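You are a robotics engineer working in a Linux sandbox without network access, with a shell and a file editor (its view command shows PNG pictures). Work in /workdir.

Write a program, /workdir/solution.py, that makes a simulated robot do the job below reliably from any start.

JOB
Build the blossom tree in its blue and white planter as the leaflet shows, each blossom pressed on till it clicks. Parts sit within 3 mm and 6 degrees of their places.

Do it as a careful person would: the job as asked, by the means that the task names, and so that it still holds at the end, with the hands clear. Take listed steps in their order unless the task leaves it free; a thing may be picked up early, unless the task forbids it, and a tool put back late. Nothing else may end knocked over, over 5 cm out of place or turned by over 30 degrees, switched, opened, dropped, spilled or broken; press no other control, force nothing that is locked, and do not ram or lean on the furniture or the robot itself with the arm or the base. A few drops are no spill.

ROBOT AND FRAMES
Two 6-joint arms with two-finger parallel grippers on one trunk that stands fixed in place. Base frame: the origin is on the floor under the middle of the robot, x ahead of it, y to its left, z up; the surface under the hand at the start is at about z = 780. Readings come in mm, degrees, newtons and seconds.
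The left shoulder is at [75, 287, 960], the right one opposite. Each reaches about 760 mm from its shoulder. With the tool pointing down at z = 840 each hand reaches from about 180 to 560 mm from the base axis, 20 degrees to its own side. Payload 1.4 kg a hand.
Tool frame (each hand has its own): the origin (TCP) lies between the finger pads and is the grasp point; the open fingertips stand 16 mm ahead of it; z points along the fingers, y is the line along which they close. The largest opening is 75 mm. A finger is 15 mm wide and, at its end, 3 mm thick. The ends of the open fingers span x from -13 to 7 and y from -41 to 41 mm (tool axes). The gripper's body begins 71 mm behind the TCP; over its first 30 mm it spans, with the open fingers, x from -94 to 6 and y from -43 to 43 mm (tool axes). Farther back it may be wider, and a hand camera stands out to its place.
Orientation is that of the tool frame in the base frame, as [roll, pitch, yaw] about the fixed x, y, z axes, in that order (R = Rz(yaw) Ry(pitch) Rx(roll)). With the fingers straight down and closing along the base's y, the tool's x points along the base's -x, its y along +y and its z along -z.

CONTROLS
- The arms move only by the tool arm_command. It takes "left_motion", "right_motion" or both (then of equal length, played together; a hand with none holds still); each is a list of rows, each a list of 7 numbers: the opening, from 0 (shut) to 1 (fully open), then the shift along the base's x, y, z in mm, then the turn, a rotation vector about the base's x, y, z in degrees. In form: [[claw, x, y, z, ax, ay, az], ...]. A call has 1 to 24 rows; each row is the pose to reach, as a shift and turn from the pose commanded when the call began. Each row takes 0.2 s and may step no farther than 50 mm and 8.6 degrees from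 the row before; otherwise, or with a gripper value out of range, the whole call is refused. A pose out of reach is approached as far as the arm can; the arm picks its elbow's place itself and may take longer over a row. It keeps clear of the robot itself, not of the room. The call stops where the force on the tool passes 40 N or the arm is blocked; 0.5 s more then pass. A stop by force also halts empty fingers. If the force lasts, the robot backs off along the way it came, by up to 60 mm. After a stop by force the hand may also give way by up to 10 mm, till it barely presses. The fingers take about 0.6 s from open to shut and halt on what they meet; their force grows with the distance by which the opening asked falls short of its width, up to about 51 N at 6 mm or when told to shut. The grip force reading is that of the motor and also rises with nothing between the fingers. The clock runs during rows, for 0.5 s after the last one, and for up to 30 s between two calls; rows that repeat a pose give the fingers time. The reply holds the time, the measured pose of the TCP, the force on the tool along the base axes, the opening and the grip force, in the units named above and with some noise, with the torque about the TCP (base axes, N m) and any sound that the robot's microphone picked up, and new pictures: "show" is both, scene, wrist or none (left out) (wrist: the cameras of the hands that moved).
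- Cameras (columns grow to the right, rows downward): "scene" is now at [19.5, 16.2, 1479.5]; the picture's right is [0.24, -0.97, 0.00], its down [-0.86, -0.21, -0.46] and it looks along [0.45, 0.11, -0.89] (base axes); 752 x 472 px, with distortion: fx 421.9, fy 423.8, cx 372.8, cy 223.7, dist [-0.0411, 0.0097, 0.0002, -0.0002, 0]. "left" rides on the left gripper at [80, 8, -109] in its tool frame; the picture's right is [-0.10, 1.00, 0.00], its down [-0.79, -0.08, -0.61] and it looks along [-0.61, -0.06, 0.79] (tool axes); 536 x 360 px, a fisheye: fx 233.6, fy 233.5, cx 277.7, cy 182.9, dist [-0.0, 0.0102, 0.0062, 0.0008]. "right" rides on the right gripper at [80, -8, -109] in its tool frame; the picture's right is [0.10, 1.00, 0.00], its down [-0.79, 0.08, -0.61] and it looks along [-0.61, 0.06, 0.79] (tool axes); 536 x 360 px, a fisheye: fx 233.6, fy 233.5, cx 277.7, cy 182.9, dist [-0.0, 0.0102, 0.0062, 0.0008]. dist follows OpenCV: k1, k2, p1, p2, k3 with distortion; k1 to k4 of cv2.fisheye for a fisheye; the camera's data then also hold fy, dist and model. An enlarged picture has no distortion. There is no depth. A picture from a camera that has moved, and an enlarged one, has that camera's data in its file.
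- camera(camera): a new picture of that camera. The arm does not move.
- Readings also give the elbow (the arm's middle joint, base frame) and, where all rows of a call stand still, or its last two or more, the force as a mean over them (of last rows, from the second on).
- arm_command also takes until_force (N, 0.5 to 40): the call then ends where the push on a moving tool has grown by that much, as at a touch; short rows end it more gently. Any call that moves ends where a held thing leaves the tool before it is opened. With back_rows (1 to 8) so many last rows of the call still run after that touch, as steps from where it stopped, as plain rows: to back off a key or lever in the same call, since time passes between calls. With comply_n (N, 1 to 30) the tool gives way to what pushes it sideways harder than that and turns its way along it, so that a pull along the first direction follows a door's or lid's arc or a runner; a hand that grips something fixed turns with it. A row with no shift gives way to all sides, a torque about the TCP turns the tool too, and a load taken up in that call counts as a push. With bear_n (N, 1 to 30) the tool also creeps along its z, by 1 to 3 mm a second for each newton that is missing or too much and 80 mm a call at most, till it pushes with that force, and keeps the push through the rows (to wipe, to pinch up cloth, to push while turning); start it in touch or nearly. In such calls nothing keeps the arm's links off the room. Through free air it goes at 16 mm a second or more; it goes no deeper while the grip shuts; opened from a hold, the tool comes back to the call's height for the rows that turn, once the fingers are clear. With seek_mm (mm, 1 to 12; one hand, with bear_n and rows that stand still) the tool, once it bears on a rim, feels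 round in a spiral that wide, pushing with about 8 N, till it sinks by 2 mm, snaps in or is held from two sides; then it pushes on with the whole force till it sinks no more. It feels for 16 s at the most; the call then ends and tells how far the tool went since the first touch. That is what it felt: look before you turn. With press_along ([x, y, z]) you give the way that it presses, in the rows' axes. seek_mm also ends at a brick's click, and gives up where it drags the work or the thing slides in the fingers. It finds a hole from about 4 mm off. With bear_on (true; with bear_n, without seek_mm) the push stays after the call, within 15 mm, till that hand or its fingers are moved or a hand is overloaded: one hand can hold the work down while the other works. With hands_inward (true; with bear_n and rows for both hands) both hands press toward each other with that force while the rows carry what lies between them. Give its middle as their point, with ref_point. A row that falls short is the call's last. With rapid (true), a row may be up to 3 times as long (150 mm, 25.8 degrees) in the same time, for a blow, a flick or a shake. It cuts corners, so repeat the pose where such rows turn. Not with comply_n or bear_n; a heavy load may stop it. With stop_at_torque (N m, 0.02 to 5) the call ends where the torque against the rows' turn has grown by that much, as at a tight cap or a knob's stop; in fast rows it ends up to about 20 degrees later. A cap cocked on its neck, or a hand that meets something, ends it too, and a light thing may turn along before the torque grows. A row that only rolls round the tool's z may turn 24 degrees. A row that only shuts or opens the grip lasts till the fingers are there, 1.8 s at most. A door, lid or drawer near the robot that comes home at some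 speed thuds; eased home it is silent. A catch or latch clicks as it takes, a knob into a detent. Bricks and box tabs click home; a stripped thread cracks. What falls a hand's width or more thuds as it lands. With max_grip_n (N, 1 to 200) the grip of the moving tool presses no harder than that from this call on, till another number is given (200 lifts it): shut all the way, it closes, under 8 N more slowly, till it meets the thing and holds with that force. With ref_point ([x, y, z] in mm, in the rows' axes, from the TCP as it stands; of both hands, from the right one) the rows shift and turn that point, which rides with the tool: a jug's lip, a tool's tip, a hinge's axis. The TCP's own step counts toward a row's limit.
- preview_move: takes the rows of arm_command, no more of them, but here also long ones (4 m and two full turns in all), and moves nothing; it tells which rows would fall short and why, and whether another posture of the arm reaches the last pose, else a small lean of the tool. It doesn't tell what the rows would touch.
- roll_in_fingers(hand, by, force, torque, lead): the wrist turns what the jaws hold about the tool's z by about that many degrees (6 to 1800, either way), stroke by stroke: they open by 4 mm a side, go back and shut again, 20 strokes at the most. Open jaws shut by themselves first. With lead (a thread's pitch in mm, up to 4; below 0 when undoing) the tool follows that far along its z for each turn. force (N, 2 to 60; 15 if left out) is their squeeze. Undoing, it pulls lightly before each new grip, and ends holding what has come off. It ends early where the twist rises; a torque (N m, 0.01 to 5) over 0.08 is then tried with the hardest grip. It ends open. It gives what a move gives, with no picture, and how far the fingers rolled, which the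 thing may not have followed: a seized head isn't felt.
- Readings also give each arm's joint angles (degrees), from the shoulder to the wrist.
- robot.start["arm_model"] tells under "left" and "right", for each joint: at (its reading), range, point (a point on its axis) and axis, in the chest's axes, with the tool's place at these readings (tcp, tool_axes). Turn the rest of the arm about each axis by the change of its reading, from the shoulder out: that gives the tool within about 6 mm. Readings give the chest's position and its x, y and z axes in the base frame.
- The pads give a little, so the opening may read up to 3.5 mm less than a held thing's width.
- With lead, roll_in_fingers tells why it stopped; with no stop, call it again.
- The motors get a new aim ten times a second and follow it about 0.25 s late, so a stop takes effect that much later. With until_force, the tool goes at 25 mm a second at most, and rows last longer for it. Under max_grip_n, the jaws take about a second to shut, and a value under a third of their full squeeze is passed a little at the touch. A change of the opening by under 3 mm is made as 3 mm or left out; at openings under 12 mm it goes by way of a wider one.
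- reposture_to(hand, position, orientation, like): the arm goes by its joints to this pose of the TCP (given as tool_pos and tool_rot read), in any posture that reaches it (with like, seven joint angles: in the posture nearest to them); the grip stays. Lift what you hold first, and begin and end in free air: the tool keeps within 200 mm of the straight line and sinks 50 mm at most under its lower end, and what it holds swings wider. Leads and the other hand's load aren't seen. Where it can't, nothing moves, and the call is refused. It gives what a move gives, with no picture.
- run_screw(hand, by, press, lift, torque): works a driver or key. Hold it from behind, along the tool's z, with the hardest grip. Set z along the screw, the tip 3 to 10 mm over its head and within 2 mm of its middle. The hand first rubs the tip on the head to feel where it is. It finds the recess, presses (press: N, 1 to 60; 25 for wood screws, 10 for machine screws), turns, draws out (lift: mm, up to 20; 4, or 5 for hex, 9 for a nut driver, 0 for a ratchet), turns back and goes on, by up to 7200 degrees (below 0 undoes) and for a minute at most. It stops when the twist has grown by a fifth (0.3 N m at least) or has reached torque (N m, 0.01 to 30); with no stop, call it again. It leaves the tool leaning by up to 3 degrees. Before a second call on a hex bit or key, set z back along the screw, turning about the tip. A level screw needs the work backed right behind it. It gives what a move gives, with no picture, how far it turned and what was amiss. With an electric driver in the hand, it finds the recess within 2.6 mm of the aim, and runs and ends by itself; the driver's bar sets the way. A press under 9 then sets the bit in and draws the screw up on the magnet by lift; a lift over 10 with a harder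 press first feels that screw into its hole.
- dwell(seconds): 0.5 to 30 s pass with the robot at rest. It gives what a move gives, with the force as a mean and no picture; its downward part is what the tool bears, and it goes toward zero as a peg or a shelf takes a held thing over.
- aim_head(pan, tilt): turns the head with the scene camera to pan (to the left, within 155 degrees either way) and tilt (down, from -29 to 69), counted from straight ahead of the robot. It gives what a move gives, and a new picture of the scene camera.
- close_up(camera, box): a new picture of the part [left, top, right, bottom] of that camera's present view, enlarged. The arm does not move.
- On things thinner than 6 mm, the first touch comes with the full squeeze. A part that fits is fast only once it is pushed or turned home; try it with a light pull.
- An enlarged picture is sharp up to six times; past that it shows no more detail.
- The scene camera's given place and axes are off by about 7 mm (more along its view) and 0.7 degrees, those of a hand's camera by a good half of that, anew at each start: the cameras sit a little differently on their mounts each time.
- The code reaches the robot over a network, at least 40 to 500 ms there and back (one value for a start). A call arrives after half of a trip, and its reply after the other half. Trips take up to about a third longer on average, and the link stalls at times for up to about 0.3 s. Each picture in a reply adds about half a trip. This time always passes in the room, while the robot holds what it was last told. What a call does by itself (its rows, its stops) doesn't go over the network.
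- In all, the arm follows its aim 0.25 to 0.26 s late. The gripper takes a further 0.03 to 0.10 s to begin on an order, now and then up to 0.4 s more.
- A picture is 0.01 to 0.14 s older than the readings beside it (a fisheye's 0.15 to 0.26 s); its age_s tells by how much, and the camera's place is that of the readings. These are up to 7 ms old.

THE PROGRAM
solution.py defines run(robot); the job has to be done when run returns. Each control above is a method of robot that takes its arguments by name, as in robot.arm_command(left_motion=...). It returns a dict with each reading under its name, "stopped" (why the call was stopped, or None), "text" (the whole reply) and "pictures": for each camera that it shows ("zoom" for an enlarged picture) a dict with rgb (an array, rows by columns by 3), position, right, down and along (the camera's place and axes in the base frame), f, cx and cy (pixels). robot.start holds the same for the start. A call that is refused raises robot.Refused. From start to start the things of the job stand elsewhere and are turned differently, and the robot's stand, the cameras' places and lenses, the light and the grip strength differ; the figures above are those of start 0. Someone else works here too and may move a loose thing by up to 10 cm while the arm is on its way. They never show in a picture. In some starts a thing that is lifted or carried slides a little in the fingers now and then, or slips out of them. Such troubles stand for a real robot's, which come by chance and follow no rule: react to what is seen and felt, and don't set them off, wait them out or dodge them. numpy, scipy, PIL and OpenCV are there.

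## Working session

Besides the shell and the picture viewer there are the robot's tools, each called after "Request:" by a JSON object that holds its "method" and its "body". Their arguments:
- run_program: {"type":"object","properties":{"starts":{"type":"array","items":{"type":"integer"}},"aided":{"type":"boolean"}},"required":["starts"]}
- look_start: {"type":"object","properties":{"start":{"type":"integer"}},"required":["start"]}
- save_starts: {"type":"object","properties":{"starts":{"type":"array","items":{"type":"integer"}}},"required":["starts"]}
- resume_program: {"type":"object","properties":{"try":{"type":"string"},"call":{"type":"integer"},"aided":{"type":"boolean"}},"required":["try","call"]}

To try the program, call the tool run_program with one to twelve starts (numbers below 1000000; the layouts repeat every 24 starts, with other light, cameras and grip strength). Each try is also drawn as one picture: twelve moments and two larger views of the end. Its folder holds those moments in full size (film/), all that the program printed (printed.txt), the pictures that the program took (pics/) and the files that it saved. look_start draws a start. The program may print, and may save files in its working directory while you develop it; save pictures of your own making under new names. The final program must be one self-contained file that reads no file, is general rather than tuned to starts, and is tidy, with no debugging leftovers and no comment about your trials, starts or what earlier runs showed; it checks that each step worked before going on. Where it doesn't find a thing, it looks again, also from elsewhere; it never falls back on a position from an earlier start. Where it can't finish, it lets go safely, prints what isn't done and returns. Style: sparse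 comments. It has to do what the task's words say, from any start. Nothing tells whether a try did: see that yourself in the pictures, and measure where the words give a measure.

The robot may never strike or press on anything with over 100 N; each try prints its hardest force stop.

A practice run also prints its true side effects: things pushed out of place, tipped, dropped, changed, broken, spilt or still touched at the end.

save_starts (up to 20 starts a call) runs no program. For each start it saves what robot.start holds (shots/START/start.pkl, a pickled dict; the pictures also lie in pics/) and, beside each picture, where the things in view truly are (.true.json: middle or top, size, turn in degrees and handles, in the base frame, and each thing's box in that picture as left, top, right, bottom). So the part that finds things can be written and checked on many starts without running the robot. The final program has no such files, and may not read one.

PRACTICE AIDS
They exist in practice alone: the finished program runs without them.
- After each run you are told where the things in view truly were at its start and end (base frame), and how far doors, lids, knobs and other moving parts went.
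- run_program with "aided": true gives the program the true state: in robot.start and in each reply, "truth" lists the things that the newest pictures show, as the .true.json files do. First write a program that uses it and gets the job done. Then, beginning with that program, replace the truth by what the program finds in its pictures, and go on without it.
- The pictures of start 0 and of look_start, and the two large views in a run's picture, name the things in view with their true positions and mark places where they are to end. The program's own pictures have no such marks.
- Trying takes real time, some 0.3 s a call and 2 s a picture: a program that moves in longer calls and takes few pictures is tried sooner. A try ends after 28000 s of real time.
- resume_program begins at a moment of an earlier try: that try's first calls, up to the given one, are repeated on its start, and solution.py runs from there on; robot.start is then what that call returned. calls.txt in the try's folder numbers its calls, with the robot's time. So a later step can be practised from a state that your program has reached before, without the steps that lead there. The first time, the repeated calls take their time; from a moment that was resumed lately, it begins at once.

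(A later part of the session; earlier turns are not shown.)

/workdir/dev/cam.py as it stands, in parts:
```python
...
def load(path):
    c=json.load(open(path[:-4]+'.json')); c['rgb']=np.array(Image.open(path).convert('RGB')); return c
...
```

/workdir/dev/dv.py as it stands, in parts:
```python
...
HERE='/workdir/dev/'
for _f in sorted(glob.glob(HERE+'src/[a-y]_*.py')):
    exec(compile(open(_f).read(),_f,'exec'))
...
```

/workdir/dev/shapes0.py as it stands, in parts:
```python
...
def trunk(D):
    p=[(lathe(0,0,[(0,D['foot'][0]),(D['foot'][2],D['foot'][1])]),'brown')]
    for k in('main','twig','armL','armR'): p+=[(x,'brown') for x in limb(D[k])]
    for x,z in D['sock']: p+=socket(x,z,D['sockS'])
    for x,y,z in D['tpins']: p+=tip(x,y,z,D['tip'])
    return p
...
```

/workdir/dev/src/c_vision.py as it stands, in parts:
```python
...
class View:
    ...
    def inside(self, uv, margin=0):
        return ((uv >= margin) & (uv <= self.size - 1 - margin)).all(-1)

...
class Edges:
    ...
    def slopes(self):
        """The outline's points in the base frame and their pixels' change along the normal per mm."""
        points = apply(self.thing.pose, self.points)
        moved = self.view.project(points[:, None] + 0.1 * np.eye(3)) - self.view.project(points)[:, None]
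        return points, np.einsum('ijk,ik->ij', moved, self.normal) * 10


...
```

```bash
cd /workdir/dev; mkdir -p old; cp -r src old/src0; sed -i "s#HERE+'src/#HERE+'old/src0/#" dv.py
cat > src/a_geom.py <<'EOF'
"""Builds the blossom tree: plate, trunk, envelope, two branches and six blossoms.

Every part has a model. Their poses and the errors of the arms and cameras are kept in one belief that is fitted
to the pictures, and each move is planned from that belief. Lengths are in mm, angles in degrees.
"""
import cv2
import numpy as np
from scipy.spatial import ConvexHull
from scipy.spatial.transform import Rotation

TABLE = 780.0
X, Y, UP = np.eye(3)


# ---------------------------------------------------------------- geometry

def vec(*values):
    return np.array(values, float)


def norm(v):
    return np.linalg.norm(v, axis=-1)


def dot(u, v):
    return (u * v).sum(-1)


def unit(v):
    return v / np.maximum(norm(v), 1e-12)[..., None]


def turn(rotvec):
    rotvec = np.asarray(rotvec, float)
    matrices = Rotation.from_rotvec(np.radians(rotvec).reshape(-1, 3)).as_matrix()
    return matrices.reshape(rotvec.shape + (3,))


def turn_of(R):
    return np.degrees(Rotation.from_matrix(R.reshape(-1, 3, 3)).as_rotvec()).reshape(R.shape[:-1])


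def about(axis, angle):
    return turn(np.asarray(angle, float)[..., None] * axis)


def angle_about(axis, u, v):
    return np.degrees(np.arctan2(dot(axis, np.cross(u, v)), dot(u, v) - dot(u, axis) * dot(v, axis)))


def rotate(R, v):
    return (R @ v[..., None])[..., 0]


def frame(R=np.eye(3), p=(0, 0, 0)):
    p = np.asarray(p, float)
    T = np.zeros(np.broadcast_shapes(R.shape[:-2], p.shape[:-1]) + (4, 4))
    T[..., :3, :3], T[..., :3, 3], T[..., 3, 3] = R, p, 1
    return T


def shift(x, y, z):
    return frame(p=(x, y, z))


def spin(angle):
    return frame(about(UP, angle))


def inv(T):
    back = np.swapaxes(T[..., :3, :3], -1, -2)
    return frame(back, -rotate(back, T[..., :3, 3]))


def apply(T, points):
    return np.asarray(points, float) @ np.swapaxes(T[..., :3, :3], -1, -2) + (T[..., None, :3, 3] if T.ndim > 2 else T[:3, 3])


def moved(T, by):
    return frame(T[..., :3, :3], T[..., :3, 3] + by)


def gap(A, B):
    """The shift and the turn, in base axes, that take pose B to pose A."""
    turned = turn_of(A[..., :3, :3] @ np.swapaxes(B[..., :3, :3], -1, -2))
    return np.concatenate([A[..., :3, 3] - B[..., :3, 3], turned], -1)


def yaw_of(T):
    return np.degrees(np.arctan2(T[..., 1, 0], T[..., 0, 0]))


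def tilt_of(T):
    return np.degrees(np.arccos(np.clip(T[..., 2, 2], -1, 1)))


def wrap(angle):
    return (angle + 180) % 360 - 180


def ramp(x, low, high):
    return np.clip((x - low) / (high - low), 0, 1)


def square_to(axis):
    return unit(np.cross(axis, Y if abs(axis[1]) < 0.95 else X))


def box(low, high):
    return np.array([[x, y, z] for x in (low[0], high[0]) for y in (low[1], high[1])
                     for z in (low[2], high[2])], float)


def ring(centre, radius, axis=UP, sides=12):
    return centre + radius * about(axis, np.arange(sides) * 360 / sides) @ square_to(axis)


def lathe(x, y, profile, sides=12):
    return np.vstack([ring(vec(x, y, z), r, sides=sides) for z, r in profile])


def egg(radii):
    levels = np.radians([-75, -45, -20, 0, 20, 45, 75])
    return lathe(0, 0, zip(np.sin(levels), np.cos(levels)), 14) * radii


def limb(*nodes):
    """Convex pieces of a tube through nodes (x, y, z, radius)."""
    nodes = np.asarray(nodes, float)
    along = unit(np.diff(nodes[:, :3], axis=0))
    axes = unit(np.vstack([along[:1], along[1:] + along[:-1], along[-1:]]))
    rings = [ring(node[:3], node[3], axis) for node, axis in zip(nodes, axes)]
    return [np.vstack(pair) for pair in zip(rings, rings[1:])]


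class Shape:
    """A union of convex pieces, given as lists by colour; plain pieces hide and block but are not looked for."""

    def __init__(self, grain=5.0, **pieces):
        self.colours = np.array([colour for colour, group in pieces.items() for _ in group])
        pieces = [piece for group in pieces.values() for piece in group]
        self.points = np.vstack(pieces)
        self.first = np.cumsum([0] + [len(p) for p in pieces])
        self.low, self.high = self.points.min(0), self.points.max(0)
        self.middle, self.radius = (self.low + self.high) / 2, norm(self.high - self.low) / 2
        self.centres = np.array([(p.min(0) + p.max(0)) / 2 for p in pieces])
        self.radii = np.array([norm(p - c).max() for p, c in zip(pieces, self.centres)])
        hulls = [ConvexHull(p) for p in pieces]
        faces = [np.unique(hull.equations.round(5), axis=0) for hull in hulls]
        most = max(map(len, faces))
        self.planes = np.array([f[np.arange(most) % len(f)] for f in faces])
        skin = [self.points]
        for hull, radius in zip(hulls, self.radii):
            n = int(2 * radius / grain) + 1
            mix = np.array([(i, j, n - i - j) for i in range(n + 1) for j in range(n + 1 - i)]) / n
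            skin.append((mix @ hull.points[hull.simplices]).reshape(-1, 3))
        skin = np.vstack(skin)
        skin = skin[np.argsort(-norm(skin - self.middle))]
        self.skin = skin[np.unique(np.floor(skin / grain), axis=0, return_index=True)[1]]

    def hits(self, origin, directions):
        """Distance along each ray to each piece (inf where it misses)."""
        to = self.centres - origin
        ahead = directions @ to.T
        ray, piece = np.nonzero(dot(to, to) - ahead ** 2 < self.radii ** 2)
        planes = self.planes[piece]
        slope = np.einsum('ijk,ik->ij', planes[..., :3], directions[ray])
        t = -(planes[..., :3] @ origin + planes[..., 3]) / np.where(np.abs(slope) < 1e-9, 1e-9, slope)
        enter = np.where(slope < 0, t, -np.inf).max(1)
        leave = np.where(slope >= 0, t, np.inf).min(1)
        out = np.full(ahead.shape, np.inf)
        met = (enter < leave) & (enter > 0)
        out[ray[met], piece[met]] = enter[met]
        return out

    def distance(self, points, far):
        """The least distance from the points to the shape, at most far and negative inside."""
        points = points[((points > self.low - far) & (points < self.high + far)).all(1)]
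        for centre, radius, planes in zip(self.centres, self.radii, self.planes):
            near = points[norm(points - centre) < radius + max(far, 0)]
            if len(near):
                far = min(far, (near @ planes[:, :3].T + planes[:, 3]).max(1).min())
        return far
EOF
cat > src/b_parts.py <<'EOF'


# ---------------------------------------------------------------- models of the parts and of the gripper

def twig_ends(pins):
    return [lathe(x, y, [(z - 7.1, 3.0), (z - 3.0, 5.2), (z, 5.2)]) for x, y, z in pins]


def pin_pieces(pins):
    return [lathe(x, y, [(z, 2.0), (z + 5.2, 2.0), (z + 6.7, 1.6), (z + 7.7, 0.7)]) for x, y, z in pins]


def socket_piece(x, y, z):
    return np.vstack([box((-7.6, -7.6, -16.6), (7.6, 7.6, 0)), box((-5, -5, -23.7), (5, 5, -16.6))]) + (x, y, z)


def branch_shape(main, twig, pins):
    stub = lathe(0, 0, [(0, 7.6), (16.5, 6.9)])
    return Shape(brown=[stub] + limb(*main) + limb(*twig) + twig_ends(pins), gold=pin_pieces(pins),
                 plain=[box((-4, -4, -BRANCH_PEG), (4, 4, 0))])


def finger_shape(side):
    sections = [(16, -1.9, 3.4, 0.2, 2.1, 0.5, 0.4, 1, 1), (13, -6.1, 7, 0, 3.6, 1.1, 1.4, 1.9, 2),
                (0, -18.3, 6.3, 0.1, 6, 3, 1.4, 3.4, 4.6), (-18, -35.1, 6.1, 1.3, 11.6, 3.7, 1.9, 4.1, 8.6),
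                (-40, -58.4, 5.1, 2.4, 21.8, 5.8, 1.7, 8, 18.2), (-62, -61, 6.1, 3.2, 29.1, 5, 3.1, 20, 23.6)]
    rings = [np.array([[x0, y0, z], [x1, y0, z], [x0 + c0, y1, z], [x1 - c1, y1, z], [x0, y0 + e0, z], [x1, y0 + e1, z]])
             for z, x0, x1, y0, y1, c0, c1, e0, e1 in sections]
    return Shape(black=[np.vstack(pair) * (1, side, 1) for pair in zip(rings, rings[1:])],
                 plain=[box((-95, 5, -66), (-56, 33, -43)) * (1, side, 1)])


SOIL, RIM, MOSS = 43.0, 52.0, 8.0
TRUNK_PEG, BRANCH_PEG, PIN = 28.0, 14.0, 7.7
RACK_TOP, BOARD_TOP = 38.0, 8.0
HOLE, SLOT, STONE = vec(-25, 0, 0), vec(42, -27, 0), vec(14.8, 9.4, 0)
SOCKETS = [vec(-46, 0, 55.5), vec(64, 0, 83.8)]
TRUNK_PINS = [vec(-18, 0, 122.2), vec(28, 0, 140.2)]
LONG_PINS = [vec(-72, 0, 36), vec(-26, -20, 48)]
SHORT_PINS = [vec(48.2, 3.8, 34), vec(8.2, -32.2, 33.8)]
STEM = [(0.7, 0, 10, 12.6), (-2.9, 0, 28.2, 11.5), (7.4, 0, 53.7, 9.7), (20, 0, 80.6, 7.7), (19.1, 0, 108, 5.9),
        (28.2, 0, 134.7, 3.9)]
LONG_LIMB = [(3.8, 0, 11.4, 6.1), (-22.1, 0, 24.1, 5.2), (-48.9, 3.8, 22.3, 4.3), (-72.1, -0.3, 30.2, 3.5)]
SHORT_LIMB = [(-4.1, -0.5, 11.5, 6.3), (24.6, 4, 21.2, 4.7), (48.3, 3.8, 28.1, 3.5)]

PLANTER = Shape(
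    8.0,
    blue=[box((*low, RIM - 4.8), (*high, RIM)) for low, high in (
        ((-77, -52), (77, -42.6)), ((-77, 42.6), (77, 52)), ((-77, -52), (-67.3, 52)), ((67.3, -52), (77, 52)))],
    plain=[box((-75, -50, 0), (75, 50, SOIL))])
PLATE = Shape(
    8.0,
    green=[box((*low, 0), (*high, MOSS)) for low, high in (
        ((-66, -41), (-33.5, 41)), ((-16.5, -22.8), (66, 41)), ((-66, 8.5), (66, 41)), ((-66, -41), (26.3, -8.5)),
        ((-66, -41), (66, -31.2)), ((57.7, -41), (66, 41)), ((-66, -22.8), (66, -8.5)))],
    grey=[lathe(*STONE[:2], [(MOSS, 12.5), (20, 13.2), (31, 12.6), (37, 10), (41, 4)])])
TRUNK = Shape(
    brown=[lathe(0, 0, [(0, 18.1), (13.3, 13.1)])] + limb(*STEM)
    + limb((21.6, 0, 93.5, 5.1), (-3.9, 0, 103.3, 3.8), (-18, 0, 116.5, 3))
    + limb((-4.8, 0, 22.2, 7.9), (-27.1, 0, 26.4, 6.7), (-46.1, 0, 33.1, 5.5))
    + limb((8.9, 0, 52, 6.9), (37.1, 0, 54.4, 6.3), (64.5, 0, 61.3, 5.5))
    + [socket_piece(*at) for at in SOCKETS] + twig_ends(TRUNK_PINS),
    gold=pin_pieces(TRUNK_PINS), plain=[box((-7, -7, -TRUNK_PEG), (7, 7, 0))])
ENVELOPE = Shape(red=[box((-14, -2.5, 0), (14, 2.5, 56))])
LONG = branch_shape(LONG_LIMB, [(-21.8, 1.4, 23.2, 5.3), (-24.2, -12, 31, 3.5), (-26, -20.1, 42.3, 3)], LONG_PINS)
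SHORT = branch_shape(SHORT_LIMB, [(2.5, 0.1, 13.4, 4.4), (6.2, -17.9, 18.7, 3.8), (8.3, -32.3, 27.7, 3)], SHORT_PINS)
BLOSSOM = Shape(
    4.0,
    yellow=list(apply(spin(72 * np.arange(5)) @ frame(about(Y, -7.7), (9.25, 0, 15.5)), egg((7.37, 6.95, 3.84)))),
    orange=[egg((4.05, 4.05, 3.2)) + (0, 0, 17.6)], green=[lathe(0, 0, [(0, 5.64), (14, 7.37)])])
RACK = Shape(50.0, plain=[box((-130, -100, 0), (130, 100, 8)), box((-52, 33, 0), (127, 77, RACK_TOP)),
                          box((-57, -67, 0), (62, -23, RACK_TOP)), box((80, 41, 0), (120, 69, 48))])
STAND = Shape(100.0, white=[np.vstack([box((-210, -97, 0), (210, -92, 3)), box((-210, 42, 262), (210, 47, 265))])],
              plain=[np.vstack([box((-210, -92, 0), (210, 97, 1)), box((-210, 45, 260), (210, 97, 262))])])

FINGERS = [finger_shape(1), finger_shape(-1)]
PALM = Shape(12.0, plain=[box((-94, -46, -90), (7, 46, -61)), lathe(-44, 0, [(-200, 30), (-88, 30)]),
                          box((-94, -20, -114), (-60, 20, -85)), box((70, -21, -131), (98, 21, -101))]
             + limb((-20, 0, -120, 10), (80, 0, -117, 12)))
EOF
cat > src/d_arm.py <<'EOF'


# ---------------------------------------------------------------- arm geometry

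JOINTS = [0, 1, 3, 4, 5, 6]


class Arm:
    """Kinematics of one arm. Postures and poses may come in stacks."""

    def __init__(self, start, side):
        model = start['arm_model'][side]
        chest = frame(np.array(start['chest axes'], float).T, start['chest position'])
        self.at = np.array(model['at'])[JOINTS]
        self.low, self.high = np.array(model['range'])[JOINTS].T
        self.points = apply(chest, np.array(model['point'])[JOINTS])
        self.axes = unit(np.array(model['axis'])[JOINTS] @ chest[:3, :3].T)
        self.home = frame(turn(turn_of(chest[:3, :3] @ np.array(model['tool_axes']).T)), apply(chest, model['tcp']))

    def links(self, q):
        """How each link has moved from the model's posture."""
        R = about(self.axes, q - self.at)
        T = frame(R, self.points - rotate(R, self.points))
        for i in range(1, 6):
            T[..., i, :, :] = T[..., i - 1, :, :] @ T[..., i, :, :]
        return T

    def tool(self, q):
        return self.links(q)[..., 5, :, :] @ self.home

    def pivots(self, q):
        T = self.links(q)
        return rotate(T[..., :3, :3], self.points) + T[..., :3, 3]

    def twists(self, q, point):
        """Shift of the point (mm) and turn (radians) for a degree of each joint."""
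        axes = np.radians(rotate(self.links(q)[:, :3, :3], self.axes))
        return np.vstack([np.cross(axes, point - self.pivots(q)).T, axes.T])

    def solve(self, pose):
        """The elbow-up posture for a tool pose; nan where it is too far."""
        p, a = self.points, self.axes
        side = a[1]
        wrist = p[5] + a[5] * dot(p[4] - p[5], a[5])
        motion = pose @ inv(self.home)
        target = rotate(motion[..., :3, :3], wrist) + motion[..., :3, 3] - p[0]
        swing = angle_about(a[0], wrist - p[0], target)
        back = about(a[0], -swing)
        R = back @ motion[..., :3, :3]
        pointing = R @ a[5]
        lean = np.degrees(np.arcsin(np.clip(pointing @ side, -1, 1)) - np.arcsin(a[5] @ side))
        lean = lean * np.sign(np.cross(a[4], a[5]) @ side)
        pitch = angle_about(side, about(a[4], lean) @ a[5], pointing)
        roll = angle_about(a[5], side, about(a[4], -lean) @ about(side, -pitch) @ R @ side)
        reach = rotate(back, target) + p[0] - about(side, pitch) @ (wrist - p[3]) - p[1]
        upper, fore = p[2] - p[1], p[3] - p[2]
        cosine = (norm(reach) ** 2 - upper @ upper - fore @ fore) / (2 * norm(upper) * norm(fore))
        elbow = np.degrees(np.arccos(np.clip(cosine, -1, 1))) - angle_about(side, upper, fore)
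        shoulder = angle_about(side, upper + about(side, elbow) @ fore, reach)
        q = wrap(self.at + np.stack([swing, shoulder, elbow, pitch - shoulder - elbow, lean, roll], -1))
        return np.where(np.abs(cosine)[..., None] < 1, q, np.nan)

    def room(self, q):
        """Degrees left to the nearest joint limit; the elbow counts as at its limit when nearly straight."""
        low = np.maximum(self.low, [-180, -180, 20, -180, 15, -180])
        high = np.minimum(self.high, [180, 180, 180, 180, 165, 180])
        return np.nan_to_num(np.minimum(q - low, high - q), nan=-99).min(-1)
EOF
cat > dv2.py <<'EOF'
import glob,json,pickle,os,sys,time
from PIL import Image
HERE='/workdir/dev/'
for _f in sorted(glob.glob(HERE+'src/[a-y]_*.py')):
    if not os.path.basename(_f)[0] in os.environ.get('SKIP',''): exec(compile(open(_f).read(),_f,'exec'))
np.set_printoptions(precision=2,suppress=True,linewidth=170)
def shot(s): return pickle.load(open(f'/workdir/shots/{s}/start.pkl','rb'))
EOF
SKIP=c python3 -c "
import time;t=time.time()
from dv2 import *
print(time.time()-t,[len(s.skin) for s in (PLANTER,PLATE,TRUNK,ENVELOPE,LONG,BLOSSOM,FINGERS[0],PALM)])
S=shot(1)
for h in ('left','right'):
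    a=Arm(S,h); q=np.random.default_rng(0).uniform([-60,-30,20,-80,20,-110],[60,80,120,80,160,110],(1000,6))
    t=time.time(); T=a.tool(q); q2=a.solve(T); print(time.time()-t); e=np.abs(q2-q).max(1); print(np.nanpercentile(e,[50,90,95,99]),np.isnan(e).sum(), np.nanpercentile(norm(gap(a.tool(np.nan_to_num(q2)),T)[:,:3]),[50,99]))
    print(a.solve(T[0]),q[0],a.pivots(a.at)[2],S[h+'_elbow'], a.tool(np.array(S[h+'_joint angles'])[JOINTS])[:3,3],S[h+'_tool_pos'])
"
```

```text
0.42006564140319824 [936, 470, 942, 144, 227, 170, 688, 442]
0.002532958984375
[  0.     0.02   0.21 180.05] 0 [0.01 0.03]
[ 15.98  -0.67  24.76 -77.41 134.22  91.18] [ 16.44  -0.32  24.1  -77.36 133.86  90.81] [ 115.19  271.45 1220.5 ] [115.1, 271.1, 1221.0] [ 293.87  155.46 1015.97] [294.0, 155.2, 1015.9]
0.002325296401977539
[  0.     0.01   0.04 180.01] 0 [0.01 0.02]
[ 16.43  -0.32  24.1  -77.35 133.86  90.81] [ 16.44  -0.32  24.1  -77.36 133.86  90.81] [ 116.5  -249.55 1218.  ] [117.0, -250.0, 1218.0] [ 260.2   -83.43 1016.21] [260.4, -83.3, 1016.5]
```

```bash
cd /workdir/dev; cat > src/c_vision.py <<'EOF'


# ---------------------------------------------------------------- pictures

class Body:
    """Something posed relative to a parent. With a slot in the belief, that pose is uncertain."""

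    def __init__(self, local=np.eye(4), parent=None, shape=None, name=''):
        self.local, self.parent, self.shape, self.name = local, parent, shape, name
        self.slot = None

    @property
    def pose(self):
        return self.local if self.parent is None else self.parent.pose @ self.local

    @property
    def middle(self):
        return apply(self.pose, self.shape.middle)

    @property
    def root(self):
        """The lowest part of the stack that this one is built on."""
        return self if self.parent is None or self.parent.shape is None else self.parent.root

    def twists(self, point):
        """Shift of the point (mm) and turn (radians), in base axes, for each error term."""
        pose = self.pose
        axes = np.radians(pose[:3, :3].T)
        return np.block([[pose[:3, :3], np.cross(axes, point - pose[:3, 3]).T], [np.zeros((3, 3)), axes.T]])

    def correct(self, error):
        self.local = self.local @ frame(turn(error[3:]), error[:3])


def camera_pose(picture):
    axes = np.array([picture['right'], picture['down'], picture['along']], float).T
    return frame(turn(turn_of(axes)), picture['position'])


class View(Body):
    """A picture that rides on a camera; its axes are right, down and along."""

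    def __init__(self, picture, camera, camera_as_read):
        super().__init__(inv(camera_as_read) @ camera_pose(picture), camera)
        self.rgb = np.asarray(picture['rgb'], np.float32)
        self.f = vec(picture['f'], picture.get('fy', picture['f']))
        self.centre = vec(picture['cx'], picture['cy'])
        self.fisheye = picture.get('model') == 'fisheye'
        self.dist = picture.get('dist')
        self.size = vec(self.rgb.shape[1], self.rgb.shape[0])

    def stretch(self, xy):
        k, r2 = self.dist, np.minimum(dot(xy, xy), 3)[..., None]
        if self.fisheye:
            return 1 + r2 * (k[0] + r2 * (k[1] + r2 * (k[2] + r2 * k[3])))
        return 1 if k is None else 1 + r2 * (k[0] + r2 * (k[1] + r2 * k[4]))

    def pixels(self, local):
        if self.fisheye:
            xy = unit(local[..., :2]) * np.arctan2(norm(local[..., :2]), local[..., 2])[..., None]
        else:
            xy = local[..., :2] / np.maximum(local[..., 2:], 1.0)
        return xy * self.stretch(xy) * self.f + self.centre

    def project(self, points):
        return self.pixels(apply(inv(self.pose), points))

    def slopes(self, points):
        """Change of each point's pixel for a mm along each base axis."""
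        points = np.asarray(points)[..., None, :]
        return (self.project(points + 0.1 * np.eye(3)) - self.project(points)) * 10

    def scale(self, point):
        """Pixels per mm at the point."""
        return self.f[0] / norm(point - self.pose[:3, 3])

    def rays(self, uv):
        seen = xy = (np.asarray(uv, float) - self.centre) / self.f
        for _ in range(0 if self.dist is None else 6):
            xy = seen / self.stretch(xy)
        r = norm(xy)[..., None]
        local = np.concatenate([unit(xy) * np.sin(r), np.cos(r)] if self.fisheye else [xy, np.ones_like(r)], -1)
        return unit(local) @ self.pose[:3, :3].T

    def on_level(self, uv, z):
        rays, eye = self.rays(uv), self.pose[:3, 3]
        return eye + rays * (z - eye[2]) / np.minimum(rays[..., 2:], -1e-3)

    def inside(self, uv, margin=0):
        return ((uv >= margin) & (uv <= self.size - 1 - margin)).all(-1)

    def sample(self, uv):
        uv = uv.astype(np.float32)
        return cv2.remap(self.rgb, uv[..., 0], uv[..., 1], cv2.INTER_LINEAR, borderMode=cv2.BORDER_REPLICATE)

    def hidden(self, points, scene, slack=1.5):
        eye = self.pose[:3, 3]
        out = ~self.inside(self.project(points), 2)
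        for other in scene:
            back = inv(other.pose)
            t = other.shape.hits(apply(back, eye), unit(points - eye) @ back[:3, :3].T)
            out |= t.min(1) < norm(points - eye) - slack
        return out


def likeness(rgb, colour):
    """How much each pixel looks like the colour, from 0 to 1."""
    r, g, b = (rgb[..., i] + 3 for i in range(3))
    rg, gb = (r - g) / (r + g), (g - b) / (g + b)
    if colour == 'blue':
        return ramp((b - r) / (b + r), 0.08, 0.22) * ramp(-gb, 0.03, 0.10)
    if colour == 'green':
        return ramp(-rg, 0.04, 0.13) * ramp(gb, 0.10, 0.22)
    if colour == 'red':
        return ramp(rg, 0.28, 0.42)
    if colour == 'yellow':
        return ramp(gb, 0.42, 0.58) * ramp(rg, -0.03, 0.02) * ramp(rg, 0.34, 0.26)
    if colour == 'orange':
        return ramp(rg, 0.22, 0.32) * ramp(gb, 0.2, 0.35)
    if colour == 'gold':
        return ramp(gb, 0.30, 0.48) * ramp(rg, -0.03, 0.03)
    if colour == 'brown':
        return ramp(rg - gb, -0.09, -0.02) * ramp(rg, 0.04, 0.09) * ramp(rg, 0.36, 0.28) * ramp(g, 125, 90)
    if colour == 'black':
        return ramp(g, 125, 85) * ramp(np.abs(rg), 0.17, 0.11) * ramp(np.abs(gb), 0.24, 0.16)
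    if colour == 'white':
        return ramp(b, 120, 170) * ramp(np.abs(rg), 0.11, 0.06) * ramp(np.abs(gb), 0.13, 0.08)
    return ramp(np.abs(rg), 0.11, 0.06) * ramp(np.abs(gb), 0.19, 0.12)


def outline(view, thing, scene, spacing=6):
    """The thing's visible colour borders: points in its frame, pixels, outward normals and colours."""
    shape = thing.shape
    local = apply(inv(view.pose) @ thing.pose, shape.points)
    flat = view.pixels(local)
    found = [np.zeros((0, 4))]
    for i, colour in enumerate(shape.colours):
        span = slice(shape.first[i], shape.first[i + 1])
        if colour == 'plain' or local[span, 2].min() < 15:
            continue
        a = cv2.convexHull((local[span, :2] / local[span, 2:]).astype(np.float32), returnPoints=False)[:, 0] + span.start
        b = np.roll(a, -1)
        ends = np.r_[0, np.cumsum(norm(flat[b] - flat[a]))]
        at = np.arange(spacing / 2, ends[-1], max(spacing, ends[-1] / 150))
        side = np.searchsorted(ends, at) - 1
        found.append(np.c_[a[side], b[side], (at - ends[side]) / np.diff(ends)[side], np.full(len(at), i)])
    found = np.vstack(found)
    a, b, piece = found[:, [0, 1, 3]].T.astype(int)
    part = found[:, 2:3]
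    point = local[a] * (1 - part) + local[b] * part
    uv = view.pixels(point)
    normal = unit(view.pixels(point + 0.1 * unit(local[b] - local[a])) - uv) @ np.array([[0, -1], [1, 0]])
    colours = shape.colours[piece]
    keep = np.nonzero(view.inside(uv, 4))[0]
    rays, eye = view.rays(uv + 1.5 * normal), view.pose[:3, 3]
    for other in [thing] + [o for o in scene if o is not thing]:
        back = inv(other.pose)
        t = other.shape.hits(apply(back, eye), rays[keep] @ back[:3, :3].T)
        alike = colours[keep][:, None] == other.shape.colours
        keep = keep[~((t < norm(point[keep])[:, None] - 1.5) | (alike & np.isfinite(t))).any(1)]
    own = shape.points[a] * (1 - part) + shape.points[b] * part
    return own[keep], uv[keep], normal[keep], colours[keep]


class Edges:
    """Candidate picture edges across the outline of one thing in one view, within reach (mm) of it."""

    def __init__(self, view, thing, scene, reach):
        self.view, self.thing = view, thing
        self.scale = view.scale(thing.middle)
        self.points, self.uv, self.normal, colours = outline(view, thing, scene, np.clip(2 * self.scale, 3, 6))
        self.count = len(self.uv)
        if not self.count:
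            return
        reach = int(np.clip(reach * self.scale, 3, 30))
        t = np.arange(-reach - 4, reach + 5)
        line = self.uv[:, None] + t[:, None] * self.normal[:, None]
        side = self.normal[:, None, ::-1] * [1.5, -1.5]
        rgb = (view.sample(line - side) + view.sample(line) + view.sample(line + side)) / 3
        like = np.zeros(rgb.shape[:2], np.float32)
        for colour in set(colours):
            like[colours == colour] = likeness(rgb[colours == colour], colour)
        step = norm(rgb[:, 2:] - rgb[:, :-2])
        before, here, after = step[:, 2:-4], step[:, 3:-3], step[:, 4:-2]
        inner = (like[:, :-8] + like[:, 1:-7] + like[:, 2:-6]) / 3
        outer = (like[:, 6:-2] + like[:, 7:-1] + like[:, 8:]) / 3
        peak = (here >= before) & (here > after)
        self.score = peak * ramp(here, 4, 30) ** 0.5 * np.clip(inner - outer + 0.25 * inner * ramp(here, 25, 70), 0, 1)
        self.offset = t[4:-4] + np.clip((after - before) / np.maximum(2 * (2 * here - before - after), 1e-6), -0.5, 0.5)

    def match(self, width):
        """Pixels from each outline point to its best edge within about width (mm), and that edge's weight."""
        now = dot(self.view.project(apply(self.thing.pose, self.points)) - self.uv, self.normal)
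        miss = self.offset - now[:, None]
        weight = self.score / (1 + (miss / max(1.0, width * self.scale)) ** 2) ** 2
        best = weight.argmax(1)[:, None]
        return np.take_along_axis(miss, best, 1)[:, 0], np.take_along_axis(weight, best, 1)[:, 0]

    def support(self):
        """The share of the outline that the picture bears out."""
        return float(np.mean(self.match(0.7)[1] > 0.15))

    def evidence(self, width):
        """Information matrix and vector for the thing's twist about its middle, capped by the model's accuracy."""
        miss, weight = self.match(width)
        points = apply(self.thing.pose, self.points)
        slope = rotate(self.view.slopes(points), self.normal)
        rows = np.c_[slope, np.cross(points - self.thing.middle, slope)]
        weighted = rows.T * weight / max(0.6, width * self.scale / 2) ** 2
        floor = np.diag(np.repeat([1, 1 / self.thing.shape.radius], 3) * 0.2) ** 2
        cap = np.linalg.inv(np.eye(6) + weighted @ rows @ floor)
        return cap @ weighted @ rows, cap @ weighted @ miss


def find_shift(view, things, scene, reach, maps=None):
    """The picture shift, up to reach pixels, that best lays the things' outlines on their colours, and its score."""
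    step = max(1, int(round(min(reach / 24, 1.2 * view.scale(things[0].middle)))))
    n = int(reach / step) + 1
    maps = {} if maps is None else maps
    total, count = np.zeros((2 * n + 1, 2 * n + 1), np.float32), 0
    for thing in things:
        _, uv, normal, colours = outline(view, thing, scene, max(3, 3 * step))
        for colour in set(colours):
            if (colour, step, n) not in maps:
                small = cv2.resize(view.rgb, None, fx=1 / step, fy=1 / step, interpolation=cv2.INTER_AREA)
                like = cv2.GaussianBlur(likeness(small, colour), (0, 0), 1.0)
                maps[colour, step, n] = cv2.copyMakeBorder(like, *[n + 4] * 4, cv2.BORDER_REPLICATE)
            for sign in (1, -1):
                at = (uv[colours == colour] + 0.5) / step - 0.5 - sign * 1.5 * normal[colours == colour]
                for u, v in np.round(at).astype(int) + 4:
                    total += sign * maps[colour, step, n][v:v + 2 * n + 1, u:u + 2 * n + 1]
        count += len(uv)
    v, u = np.mgrid[-n:n + 1, -n:n + 1]
    total = total / max(count, 10) * (1 - 0.15 * (u ** 2 + v ** 2) / n ** 2)
    best = np.unravel_index(total.argmax(), total.shape)
    return vec(u[best], v[best]) * step, float(total[best])
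EOF
cat > src/e_belief.py <<'EOF'


# ---------------------------------------------------------------- the belief

class Tool(Body):
    """A hand's true tool frame: the read posture plus each joint's fixed offset and its changing slack."""

    SLACK = 0.35

    def __init__(self, arm):
        super().__init__()
        self.arm, self.read, self.errors = arm, arm.at, np.zeros(12)

    @property
    def offset(self):
        return self.errors[:6] + self.errors[6:]

    def twists(self, point):
        return np.tile(self.arm.twists(self.read + self.offset, point), 2)

    def correct(self, error):
        self.errors = self.errors + error
        self.local = self.arm.tool(self.read + self.offset)


class Belief:
    """A Kalman filter over the poses of bodies. Spreads are in mm and degrees."""

    def __init__(self):
        self.bodies, self.cov = [], np.zeros((0, 0))

    def add(self, body, spread, axes=np.eye(3)):
        """Takes the body in, or forgets what was known of it."""
        if body.slot is None:
            body.slot = slice(len(self.cov), len(self.cov) + len(spread))
            self.cov = np.pad(self.cov, (0, len(spread)))
            self.bodies.append(body)
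        self.cov[body.slot] = self.cov[:, body.slot] = 0
        self.loosen(body, spread, axes)
        return body

    def loosen(self, body, spread, axes=np.eye(3)):
        noise = np.diag(np.asarray(spread, float))
        if not isinstance(body, Tool):
            noise = np.kron(np.eye(2), body.pose[:3, :3].T @ axes) @ noise
        self.cov[body.slot, body.slot] += noise @ noise.T

    def drive(self, tool, posture):
        """Moves a tool to a new reading; a joint's slack is forgotten as that joint travels."""
        travel = np.abs(posture - tool.read)
        keep = np.r_[np.ones(6), np.exp(-travel / 25 - 0.12 * ramp(travel, 0.05, 1.0))]
        self.cov[tool.slot] *= keep[:, None]
        self.cov[:, tool.slot] *= keep
        self.loosen(tool, tool.SLACK * np.sqrt(1 - keep ** 2))
        tool.read = posture
        tool.correct(tool.errors * (keep - 1))

    def sensitivity(self, body, point):
        out = np.zeros((6, len(self.cov)))
        while body is not None:
            if body.slot is not None:
                out[:, body.slot] = body.twists(point)
            body = body.parent
        return out

    def between(self, body, other, point):
        return self.sensitivity(body, point) - self.sensitivity(other, point)

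    def doubt(self, body, other, point):
        """Covariance of the point on the body as seen from the other body."""
        rows = self.between(body, other, point)[:3]
        return rows @ self.cov @ rows.T

    def attach(self, body, parent):
        """Lets the body ride on another parent from now on."""
        pose, change = body.pose, np.eye(len(self.cov))
        change[body.slot] = np.linalg.solve(body.twists(pose[:3, 3]), self.between(body, parent, pose[:3, 3]))
        self.cov = change @ self.cov @ change.T
        body.parent, body.local = parent, pose if parent is None else inv(parent.pose) @ pose

    def correct(self, error):
        for body in self.bodies:
            body.correct(error[body.slot])

    def observe(self, rows, miss, spread):
        gain = self.cov @ rows.T @ np.linalg.inv(rows @ self.cov @ rows.T + np.diag(np.square(spread)))
        self.cov = self.cov - gain @ rows @ self.cov
        self.correct(gain @ miss)

    def assume(self, body, other, pose, spread):
        """Takes as known that the body has about this pose in the other's frame, within spreads along its axes."""
        base = np.eye(4) if other is None else other.pose
        local = np.kron(np.diag([1, np.degrees(1)]), base[:3, :3].T)
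        rows = local @ self.between(body, other, body.pose[:3, 3])
        self.observe(rows, gap(pose, inv(base) @ body.pose), spread)

    def save(self):
        return self.cov.copy(), [dict(vars(body)) for body in self.bodies]

    def restore(self, saved):
        self.cov = saved[0].copy()
        for body, state in zip(self.bodies, saved[1]):
            vars(body).update(state)

    def align(self, view, group, scene):
        """Brings a doubtful group of things near its place in the picture."""
        point = np.mean([thing.middle for thing in group], 0)
        rows = view.slopes(point).T @ self.between(group[0], view, point)[:3]
        doubt, scale = np.sqrt(np.linalg.eigvalsh(rows @ self.cov @ rows.T)[-1]), view.scale(point)
        if doubt > 1.2 * scale:
            miss, score = find_shift(view, group, scene, min(3.5 * doubt, 45 * scale))
            if score > 0.2:
                self.observe(rows, miss, [max(1.5 * scale, 1.5)] * 2)

    def refine(self, pairs, scene):
        total, cov = np.zeros(len(self.cov)), self.cov
        for reach, width in ((6, 3), (3.5, 1.5), (2, 0.7), (1.5, 0.4)):
            edges = [e for e in (Edges(view, thing, scene, reach) for view, thing in pairs) if e.count >= 8]
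            for _ in range(3):
                matrix, vector = np.zeros_like(cov), np.zeros_like(total)
                for e in edges:
                    rows = self.between(e.thing, e.view, e.thing.middle)
                    a, b = e.evidence(width)
                    matrix += rows.T @ a @ rows
                    vector += rows.T @ b
                cov = np.linalg.solve(np.eye(len(cov)) + self.cov @ matrix, self.cov)
                step = cov @ (vector + matrix @ total) - total
                self.correct(step)
                total += step
        self.cov = (cov + cov.T) / 2
        return {(e.view, e.thing): e.support() for e in edges}

    def fit(self, views, things, scene):
        """Fits the belief to the pictures. Gives each visible thing's best support; poor fits change nothing."""
        pairs = [(view, thing) for view in views for thing in things if len(outline(view, thing, scene)[0]) >= 6]
        saved, result = self.save(), {thing: 0.0 for _, thing in pairs}
        while pairs:
            for view, root in dict.fromkeys((view, thing.root) for view, thing in pairs):
                self.align(view, [t for v, t in pairs if v is view and t.root is root], scene)
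            support = self.refine(pairs, scene)
            pairs = [pair for pair in support if support[pair] >= POOR]
            if len(pairs) == len(support):
                for view, thing in pairs:
                    result[thing] = max(result[thing], support[view, thing])
                break
            self.restore(saved)
        return result
EOF
cat > src/f_rig.py <<'EOF'


# ---------------------------------------------------------------- hands, cameras and plain moves

OPEN = 75.0
POOR = 0.4
LAG = vec(0.45, 1.3, 0.45, 0.9, 0.68, 0.58)
PARK = vec(-20, -20, 100, 50, 90, 0)


class Trouble(Exception):
    """A step did not work."""


def paced(start, end, rows):
    """Evenly eased steps from start (left out) to end."""
    part = (1 - np.cos(np.pi * np.arange(1, rows + 1) / rows)) / 2
    return start + part[:, None] * (end - start)


class Camera(Body):
    """A camera on its mount; lens is its whole picture, for aiming enlargements."""

    def __init__(self, name, picture, parent, mount_as_read):
        super().__init__(inv(mount_as_read) @ camera_pose(picture), parent, name=name)
        self.nominal, self.mount_as_read = self.local, mount_as_read
        self.lens = self.view(picture)

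    def view(self, picture):
        return View(picture, self, self.mount_as_read @ self.nominal)


class Hand:
    def __init__(self, start, side, belief):
        self.side, self.belief, self.arm = side, belief, Arm(start, side)
        self.tool = belief.add(Tool(self.arm), [1.5] * 6 + [Tool.SLACK] * 6)
        self.fingers = [Body(parent=self.tool, shape=shape, name='finger') for shape in FINGERS]
        self.palm = Body(parent=self.tool, shape=PALM)
        self.limbs = [Body(shape=Shape(30.0, plain=limb((*a, 48), (*b, 48))))
                      for a, b in zip(self.arm.points[1:4], self.arm.points[2:5])]
        self.held = self.camera = None
        self.read(start)
        self.camera = Camera(side, start['pictures'][side], self.tool, self.arm.tool(self.q))
        belief.add(self.camera, [3, 3, 3, 0.3, 0.3, 0.3])
        self.aim, self.sense, self.bias, self.opening = self.q, np.zeros(6), np.zeros(6), self.width

    def read(self, reply):
        """Takes in the readings; the finer tool position sharpens the rounded joint angles."""
        q = np.array(reply[self.side + '_joint angles'])[JOINTS]
        place = self.arm.tool(q)[:3, 3]
        rows = self.arm.twists(q, place)[:3]
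        self.q = q + rows.T @ np.linalg.solve(rows @ rows.T + 1.5 * np.eye(3), reply[self.side + '_tool_pos'] - place)
        self.width = reply[self.side + '_gripper_width']
        self.force = np.array(reply[self.side + '_wrist_force'])
        self.belief.drive(self.tool, self.q)
        for finger, sign in zip(self.fingers, (1, -1)):
            finger.local = shift(0, sign * self.width / 2, 0)
        for body, link in zip(self.limbs, self.arm.links(self.q)[1:]):
            body.local = link
        if self.camera:
            self.camera.mount_as_read = self.arm.tool(self.q)

    @property
    def pose(self):
        return self.tool.pose

    @property
    def bodies(self):
        return self.fingers + [self.palm] + self.limbs

    def posture(self, pose):
        """The readings at which the tool truly has this pose."""
        return self.arm.solve(pose) - self.tool.offset

    def reached(self, q):
        return self.arm.tool(q + self.tool.offset)


class Rig:
    """The robot, the belief and the known things around."""

    def __init__(self, robot):
        self.robot, self.belief, self.things, self.heard = robot, Belief(), [], ''
        start = robot.start
        self.hands = [Hand(start, side, self.belief) for side in ('left', 'right')]
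        neck = camera_pose(start['pictures']['scene'])
        self.head = Camera('scene', start['pictures']['scene'], Body(neck), neck)
        self.belief.add(self.head, [6, 6, 8, 0.6, 0.6, 0.6])

    @property
    def scene(self):
        return self.things + [body for hand in self.hands for body in hand.bodies]

    def call(self, name, **arguments):
        reply = getattr(self.robot, name)(**arguments)
        if 'left_tool_pos' in reply:
            for hand in self.hands:
                hand.read(reply)
        return reply

    def aim_head(self, pan, tilt):
        picture = self.call('aim_head', pan=pan, tilt=tilt)['pictures']['scene']
        self.head.parent.local = self.head.mount_as_read = camera_pose(picture)
        self.belief.loosen(self.head, [0.5, 0.5, 0.5, 0.1, 0.1, 0.1])
        self.head.lens = self.head.view(picture)
        return self.head.lens

    def glance(self, camera):
        return camera.view(self.call('camera', camera=camera.name)['pictures'][camera.name])

    def zoom(self, camera, point, radius):
        """An enlarged picture of a ball around the point, or None where that is out of view."""
        lens = camera.lens
        uv = lens.project(point)
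        if not lens.inside(uv, 5):
            return None
        half = np.clip(lens.f[1] * np.arctan(radius / norm(point - lens.pose[:3, 3])), lens.size[1] / 12, 165)
        half = half * (np.ones(2) if lens.fisheye else lens.size / lens.size[1])
        uv = np.clip(uv, half, lens.size - half)
        reply = self.call('close_up', camera=camera.name, box=np.r_[uv - half, uv + half].round(1).tolist())
        return camera.view(reply['pictures']['zoom'])

    def look(self, cameras, point, radius, things):
        views = [view for view in (self.zoom(camera, point, radius) for camera in cameras) if view]
        return self.belief.fit(views, things, self.scene)

    def play(self, hand, aims, **options):
        """Sends the arm's aim through these postures, in steps that a row allows."""
        path = [hand.aim]
        for aim in aims:
            step = gap(hand.arm.tool(aim), hand.arm.tool(path[-1]))
            count = int(max(norm(step[:3]) / 42, norm(step[3:]) / 7.5)) + 1
            path.extend(np.linspace(path[-1], aim, count + 1)[1:])
        for first in range(1, len(path), 24):
            part = np.array(path[first:first + 24])
            rows = np.c_[np.full(len(part), hand.opening / OPEN), gap(hand.arm.tool(part), hand.arm.tool(hand.aim))]
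            reply = self.call('arm_command', **{hand.side + '_motion': rows.round(4).tolist()}, **options)
            hand.aim = part[-1]
            self.heard += reply['text']
            if reply['stopped']:
                hand.aim, hand.sense = hand.q, np.zeros(6)
                raise Trouble(f'the {hand.side} arm stopped: {reply["stopped"]}')

    def follow(self, hand, path):
        """Moves through postures; each joint's aim leads by the lag that its friction causes."""
        aims = []
        for q, step in zip(path, np.diff(np.vstack([hand.q, path]), axis=0)):
            hand.sense = np.where(np.abs(step) > 0.01, np.sign(step), hand.sense)
            aims.append(q + LAG * hand.sense + hand.bias)
        self.play(hand, aims + aims[-1:])

    def swing(self, hand, *postures, pace=35):
        """Moves by the joints through the postures, at about pace mm a row."""
        path = [hand.q]
        for q in postures:
            step = gap(hand.arm.tool(q), hand.arm.tool(path[-1]))
            length = max(norm(step[:3]), 6 * norm(step[3:]), 5 * np.abs(q - path[-1]).max())
            path.extend(paced(path[-1], q, int(1.3 * length / pace) + 3))
        self.follow(hand, np.array(path[1:]))

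    def slide(self, hand, *poses, pace=12):
        """Moves the tool along straight lines."""
        path, last = [], hand.pose
        for pose in poses:
            step = gap(pose, last)
            steps = paced(0, step, int(1.3 * max(norm(step[:3]), 6 * norm(step[3:])) / pace) + 3)
            path.extend(hand.posture(frame(turn(steps[:, 3:]) @ last[:3, :3], last[:3, 3] + steps[:, :3])))
            last = pose
        if not np.isfinite(path).all():
            raise Trouble(f'the {hand.side} arm cannot reach that far')
        self.follow(hand, np.array(path))

    def jaws(self, hand, opening, **options):
        hand.opening = float(np.clip(opening, 0, OPEN))
        self.play(hand, [hand.aim] * 3, **options)
EOF
cat > src/z_dev.py <<'EOF'


# ---- development only
import pickle, os, time
from PIL import Image
np.set_printoptions(precision=2, suppress=True, linewidth=200)
DOWN = np.diag([-1., 1, -1])
class Dev:
    n = 0; log = []; looks = 0; truth = {}; t = 0; out = None
def say(*a):
    if Dev.out is None: Dev.out = open('dev.txt', 'w')
    print(f'[{Dev.n}]', *a, file=Dev.out, flush=True)
def draw(view, things, scene, gamma=.8):
    im = np.ascontiguousarray((255 * (view.rgb / 255) ** gamma).astype(np.uint8))
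    for t in things:
        e = Edges(view, t, scene, 1.5)
        if not e.count: continue
        m, w = e.match(.7)
        for p, ww in zip(e.uv, w):
            cv2.circle(im, tuple((p * 16).round().astype(int)), 14, (0, 255, 255) if ww > .15 else (255, 0, 255), -1, cv2.LINE_AA, 4)
    return im
_call, _fit, _follow = Rig.call, Belief.fit, Rig.follow
def call(self, name, **kw):
    r = _call(self, name, **kw); Dev.n += 1
    if r.get('truth'):
        Dev.truth = r['truth']
    Dev.log.append(dict(n=Dev.n, call=name, kw=kw, **{k: v for k, v in r.items() if k != 'pictures'}))
    for l in r['text'].split('\n'):
        if any(w in l.lower() for w in ('sound', 'click', 'thud', 'crack', 'seek', 'felt')): say('HEARD', l)
    if r['stopped']: say('STOP', r['stopped'])
    return r
def fit(self, views, things, scene):
    before = {t: t.local for t in things}; t0 = time.process_time()
    r = _fit(self, views, things, scene); Dev.looks += 1
    say(f'look{Dev.looks} {time.process_time()-t0:.1f}s', ' '.join(f'{t.name}:{s:.2f}' + ('' if t.slot is None else '(%.1f,%.1f)' % tuple(norm(gap(t.local, before[t]).reshape(2, 3)))) for t, s in r.items()))
    for i, v in enumerate(views):
        im = draw(v, things, scene); cv2.putText(im, f'{Dev.looks} c{Dev.n}', (3, 16), 0, .6, (255, 0, 255), 2)
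        Image.fromarray(im).save(f'L{Dev.looks:03d}_{i}.jpg', quality=88)
    return r
def follow(self, hand, path):
    q0 = hand.q; _follow(self, hand, path)
    Dev.log[-1]['move'] = (hand.side, q0, path[-1], hand.q, hand.aim, hand.sense, hand.bias, hand.held and hand.held.name)
Rig.call, Belief.fit, Rig.follow = call, fit, follow
def dump(): pickle.dump(Dev.log, open('log.pkl', 'wb'))
NAMES = {'planter': PLANTER, 'moss plate': PLATE, 'tree trunk': TRUNK, 'lucky envelope': ENVELOPE, 'long branch': LONG, 'short branch': SHORT, 'blossom': BLOSSOM, 'branch rack': RACK, 'blossom tree leaflet': STAND}
def from_truth(rig):
    out = {}
    for t in Dev.truth['things'] if isinstance(Dev.truth, dict) else Dev.truth:
        s = NAMES.get(t['name'])
        if s is None: continue
        T = frame(about(UP, t['yaw']), t['centre']) @ frame(p=-s.middle)
        b = Body(T, None, s, t['name']); rig.things.append(b); out.setdefault(t['name'], []).append(b)
        if s in (RACK, STAND): continue
        flat = s in (PLANTER, PLATE, BLOSSOM)
        if flat: b.local[2, 3] = 788 if 785 < T[2, 3] < 792 else 780
        rig.belief.add(b, [8, 8, .3, .3, .3, 3] if flat else [8, 8, 1, 2, 2, 3])
    return out
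EOF
cat > mk2.sh <<'EOF'
#!/bin/bash
# mk2.sh [experiment.py] : dev build ; mk2.sh final : clean build
cd /workdir/dev
if [ "$1" = final ]; then cat src/[a-y]_*.py > ../solution.py; else cat src/[a-z]_*.py $1 > ../solution.py; fi
python3 -m py_compile ../solution.py
EOF
chmod +x mk2.sh
cat > x1.py <<'EOF'
def run(robot):
    try: main(robot)
    finally: dump()
def main(robot):
    rig = Rig(robot); L, R = rig.hands
    for h in rig.hands:
        rig.belief.fit([h.camera.lens], h.fingers, rig.scene)
        rig.swing(h, PARK); say(h.q - PARK)
    v = rig.aim_head(10, 60); T = from_truth(rig)
    P, M = T['planter'][0], T['moss plate'][0]; B = T['blossom']
    rig.look([rig.head], (P.middle + M.middle) / 2, 130, [P, M] + B)
    rig.look([rig.head], np.mean([b.middle for b in B], 0), 130, [P, M] + B)
    b = min(B, key=lambda b: norm(b.middle - vec(361, -141, 790)))
    h = R
    az = yaw_of(b.pose) + 90 + 36 * np.arange(10); az = az[np.argmin(np.abs(wrap(az - 28)))]
    def grasp(): return frame(about(UP, az) @ about(Y, -25) @ DOWN, apply(b.pose, (0, 0, 15.5))) @ shift(2, 0, -6)
    rig.swing(h, h.posture(moved(grasp(), 90 * UP))); 
    rig.look([h.camera], b.middle, 130, [P, M] + B + h.fingers); say(h.tool.errors, gap(h.camera.local, h.camera.nominal))
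    rig.jaws(h, 52)
    rig.slide(h, moved(grasp(), 25 * UP))
    rig.look([h.camera, rig.head], b.middle, 70, [P, M] + B + h.fingers); say(h.tool.errors, gap(h.camera.local, h.camera.nominal))
    rig.slide(h, grasp(), pace=5); say('err', gap(h.pose, grasp()))
    rig.look([h.camera, rig.head], b.middle, 70, [P, M] + B + h.fingers); say('err', gap(h.pose, grasp()))
    rig.jaws(h, 0, max_grip_n=25); say(h.width, Dev.log[-1]['right_grasp_force'])
    rig.belief.attach(b, h.tool); rig.belief.loosen(b, [1.5, 1.5, 1, 4, 4, 4]); h.held = b
    rig.look([h.camera], b.middle, 50, [b]); say(b.local[:3, 3])
    rig.slide(h, moved(h.pose, 100 * UP)); rig.belief.loosen(b, [.5, .5, .5, 2, 2, 2])
    rig.look([h.camera, rig.head], b.middle, 50, [b]); say(b.local[:3, 3], tilt_of(b.pose), h.width)
    rig.swing(h, vec(50, -10, 90, -50, 90, 0)); say(b.middle)
    rig.swing(L, L.posture(frame(about(UP, -50) @ about(Y, -60) @ DOWN, b.middle + (-40, 60, -50))))
    rig.look([L.camera, h.camera], b.middle, 60, [b]); rig.look([L.camera], b.middle, 20, [b])
    rig.swing(L, PARK)
    rig.swing(h, h.posture(frame(about(UP, az) @ about(Y, -25) @ DOWN, (361, -141, 860))))
    rig.slide(h, moved(h.pose, (788 - b.pose[2, 3]) * UP)); 
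    q = h.q.copy(); aim = h.q.copy()
    for i in range(24):
        aim = aim + vec(0, .4, 0, 0, 0, 0); rig.play(h, [aim] * 3); say('press', h.aim - h.q, h.q - q, h.force, Dev.log[-1]['right_torque'], round(b.pose[2, 3], 1), h.width)
        if norm(h.force) > 28: break
    rig.look([h.camera], b.middle, 50, [b]); say(b.local[:3, 3])
    rig.play(h, [h.q]); rig.jaws(h, 50); rig.slide(h, moved(h.pose, 100 * UP))
EOF
./mk2.sh x1.py
```

```text
(no output)
```

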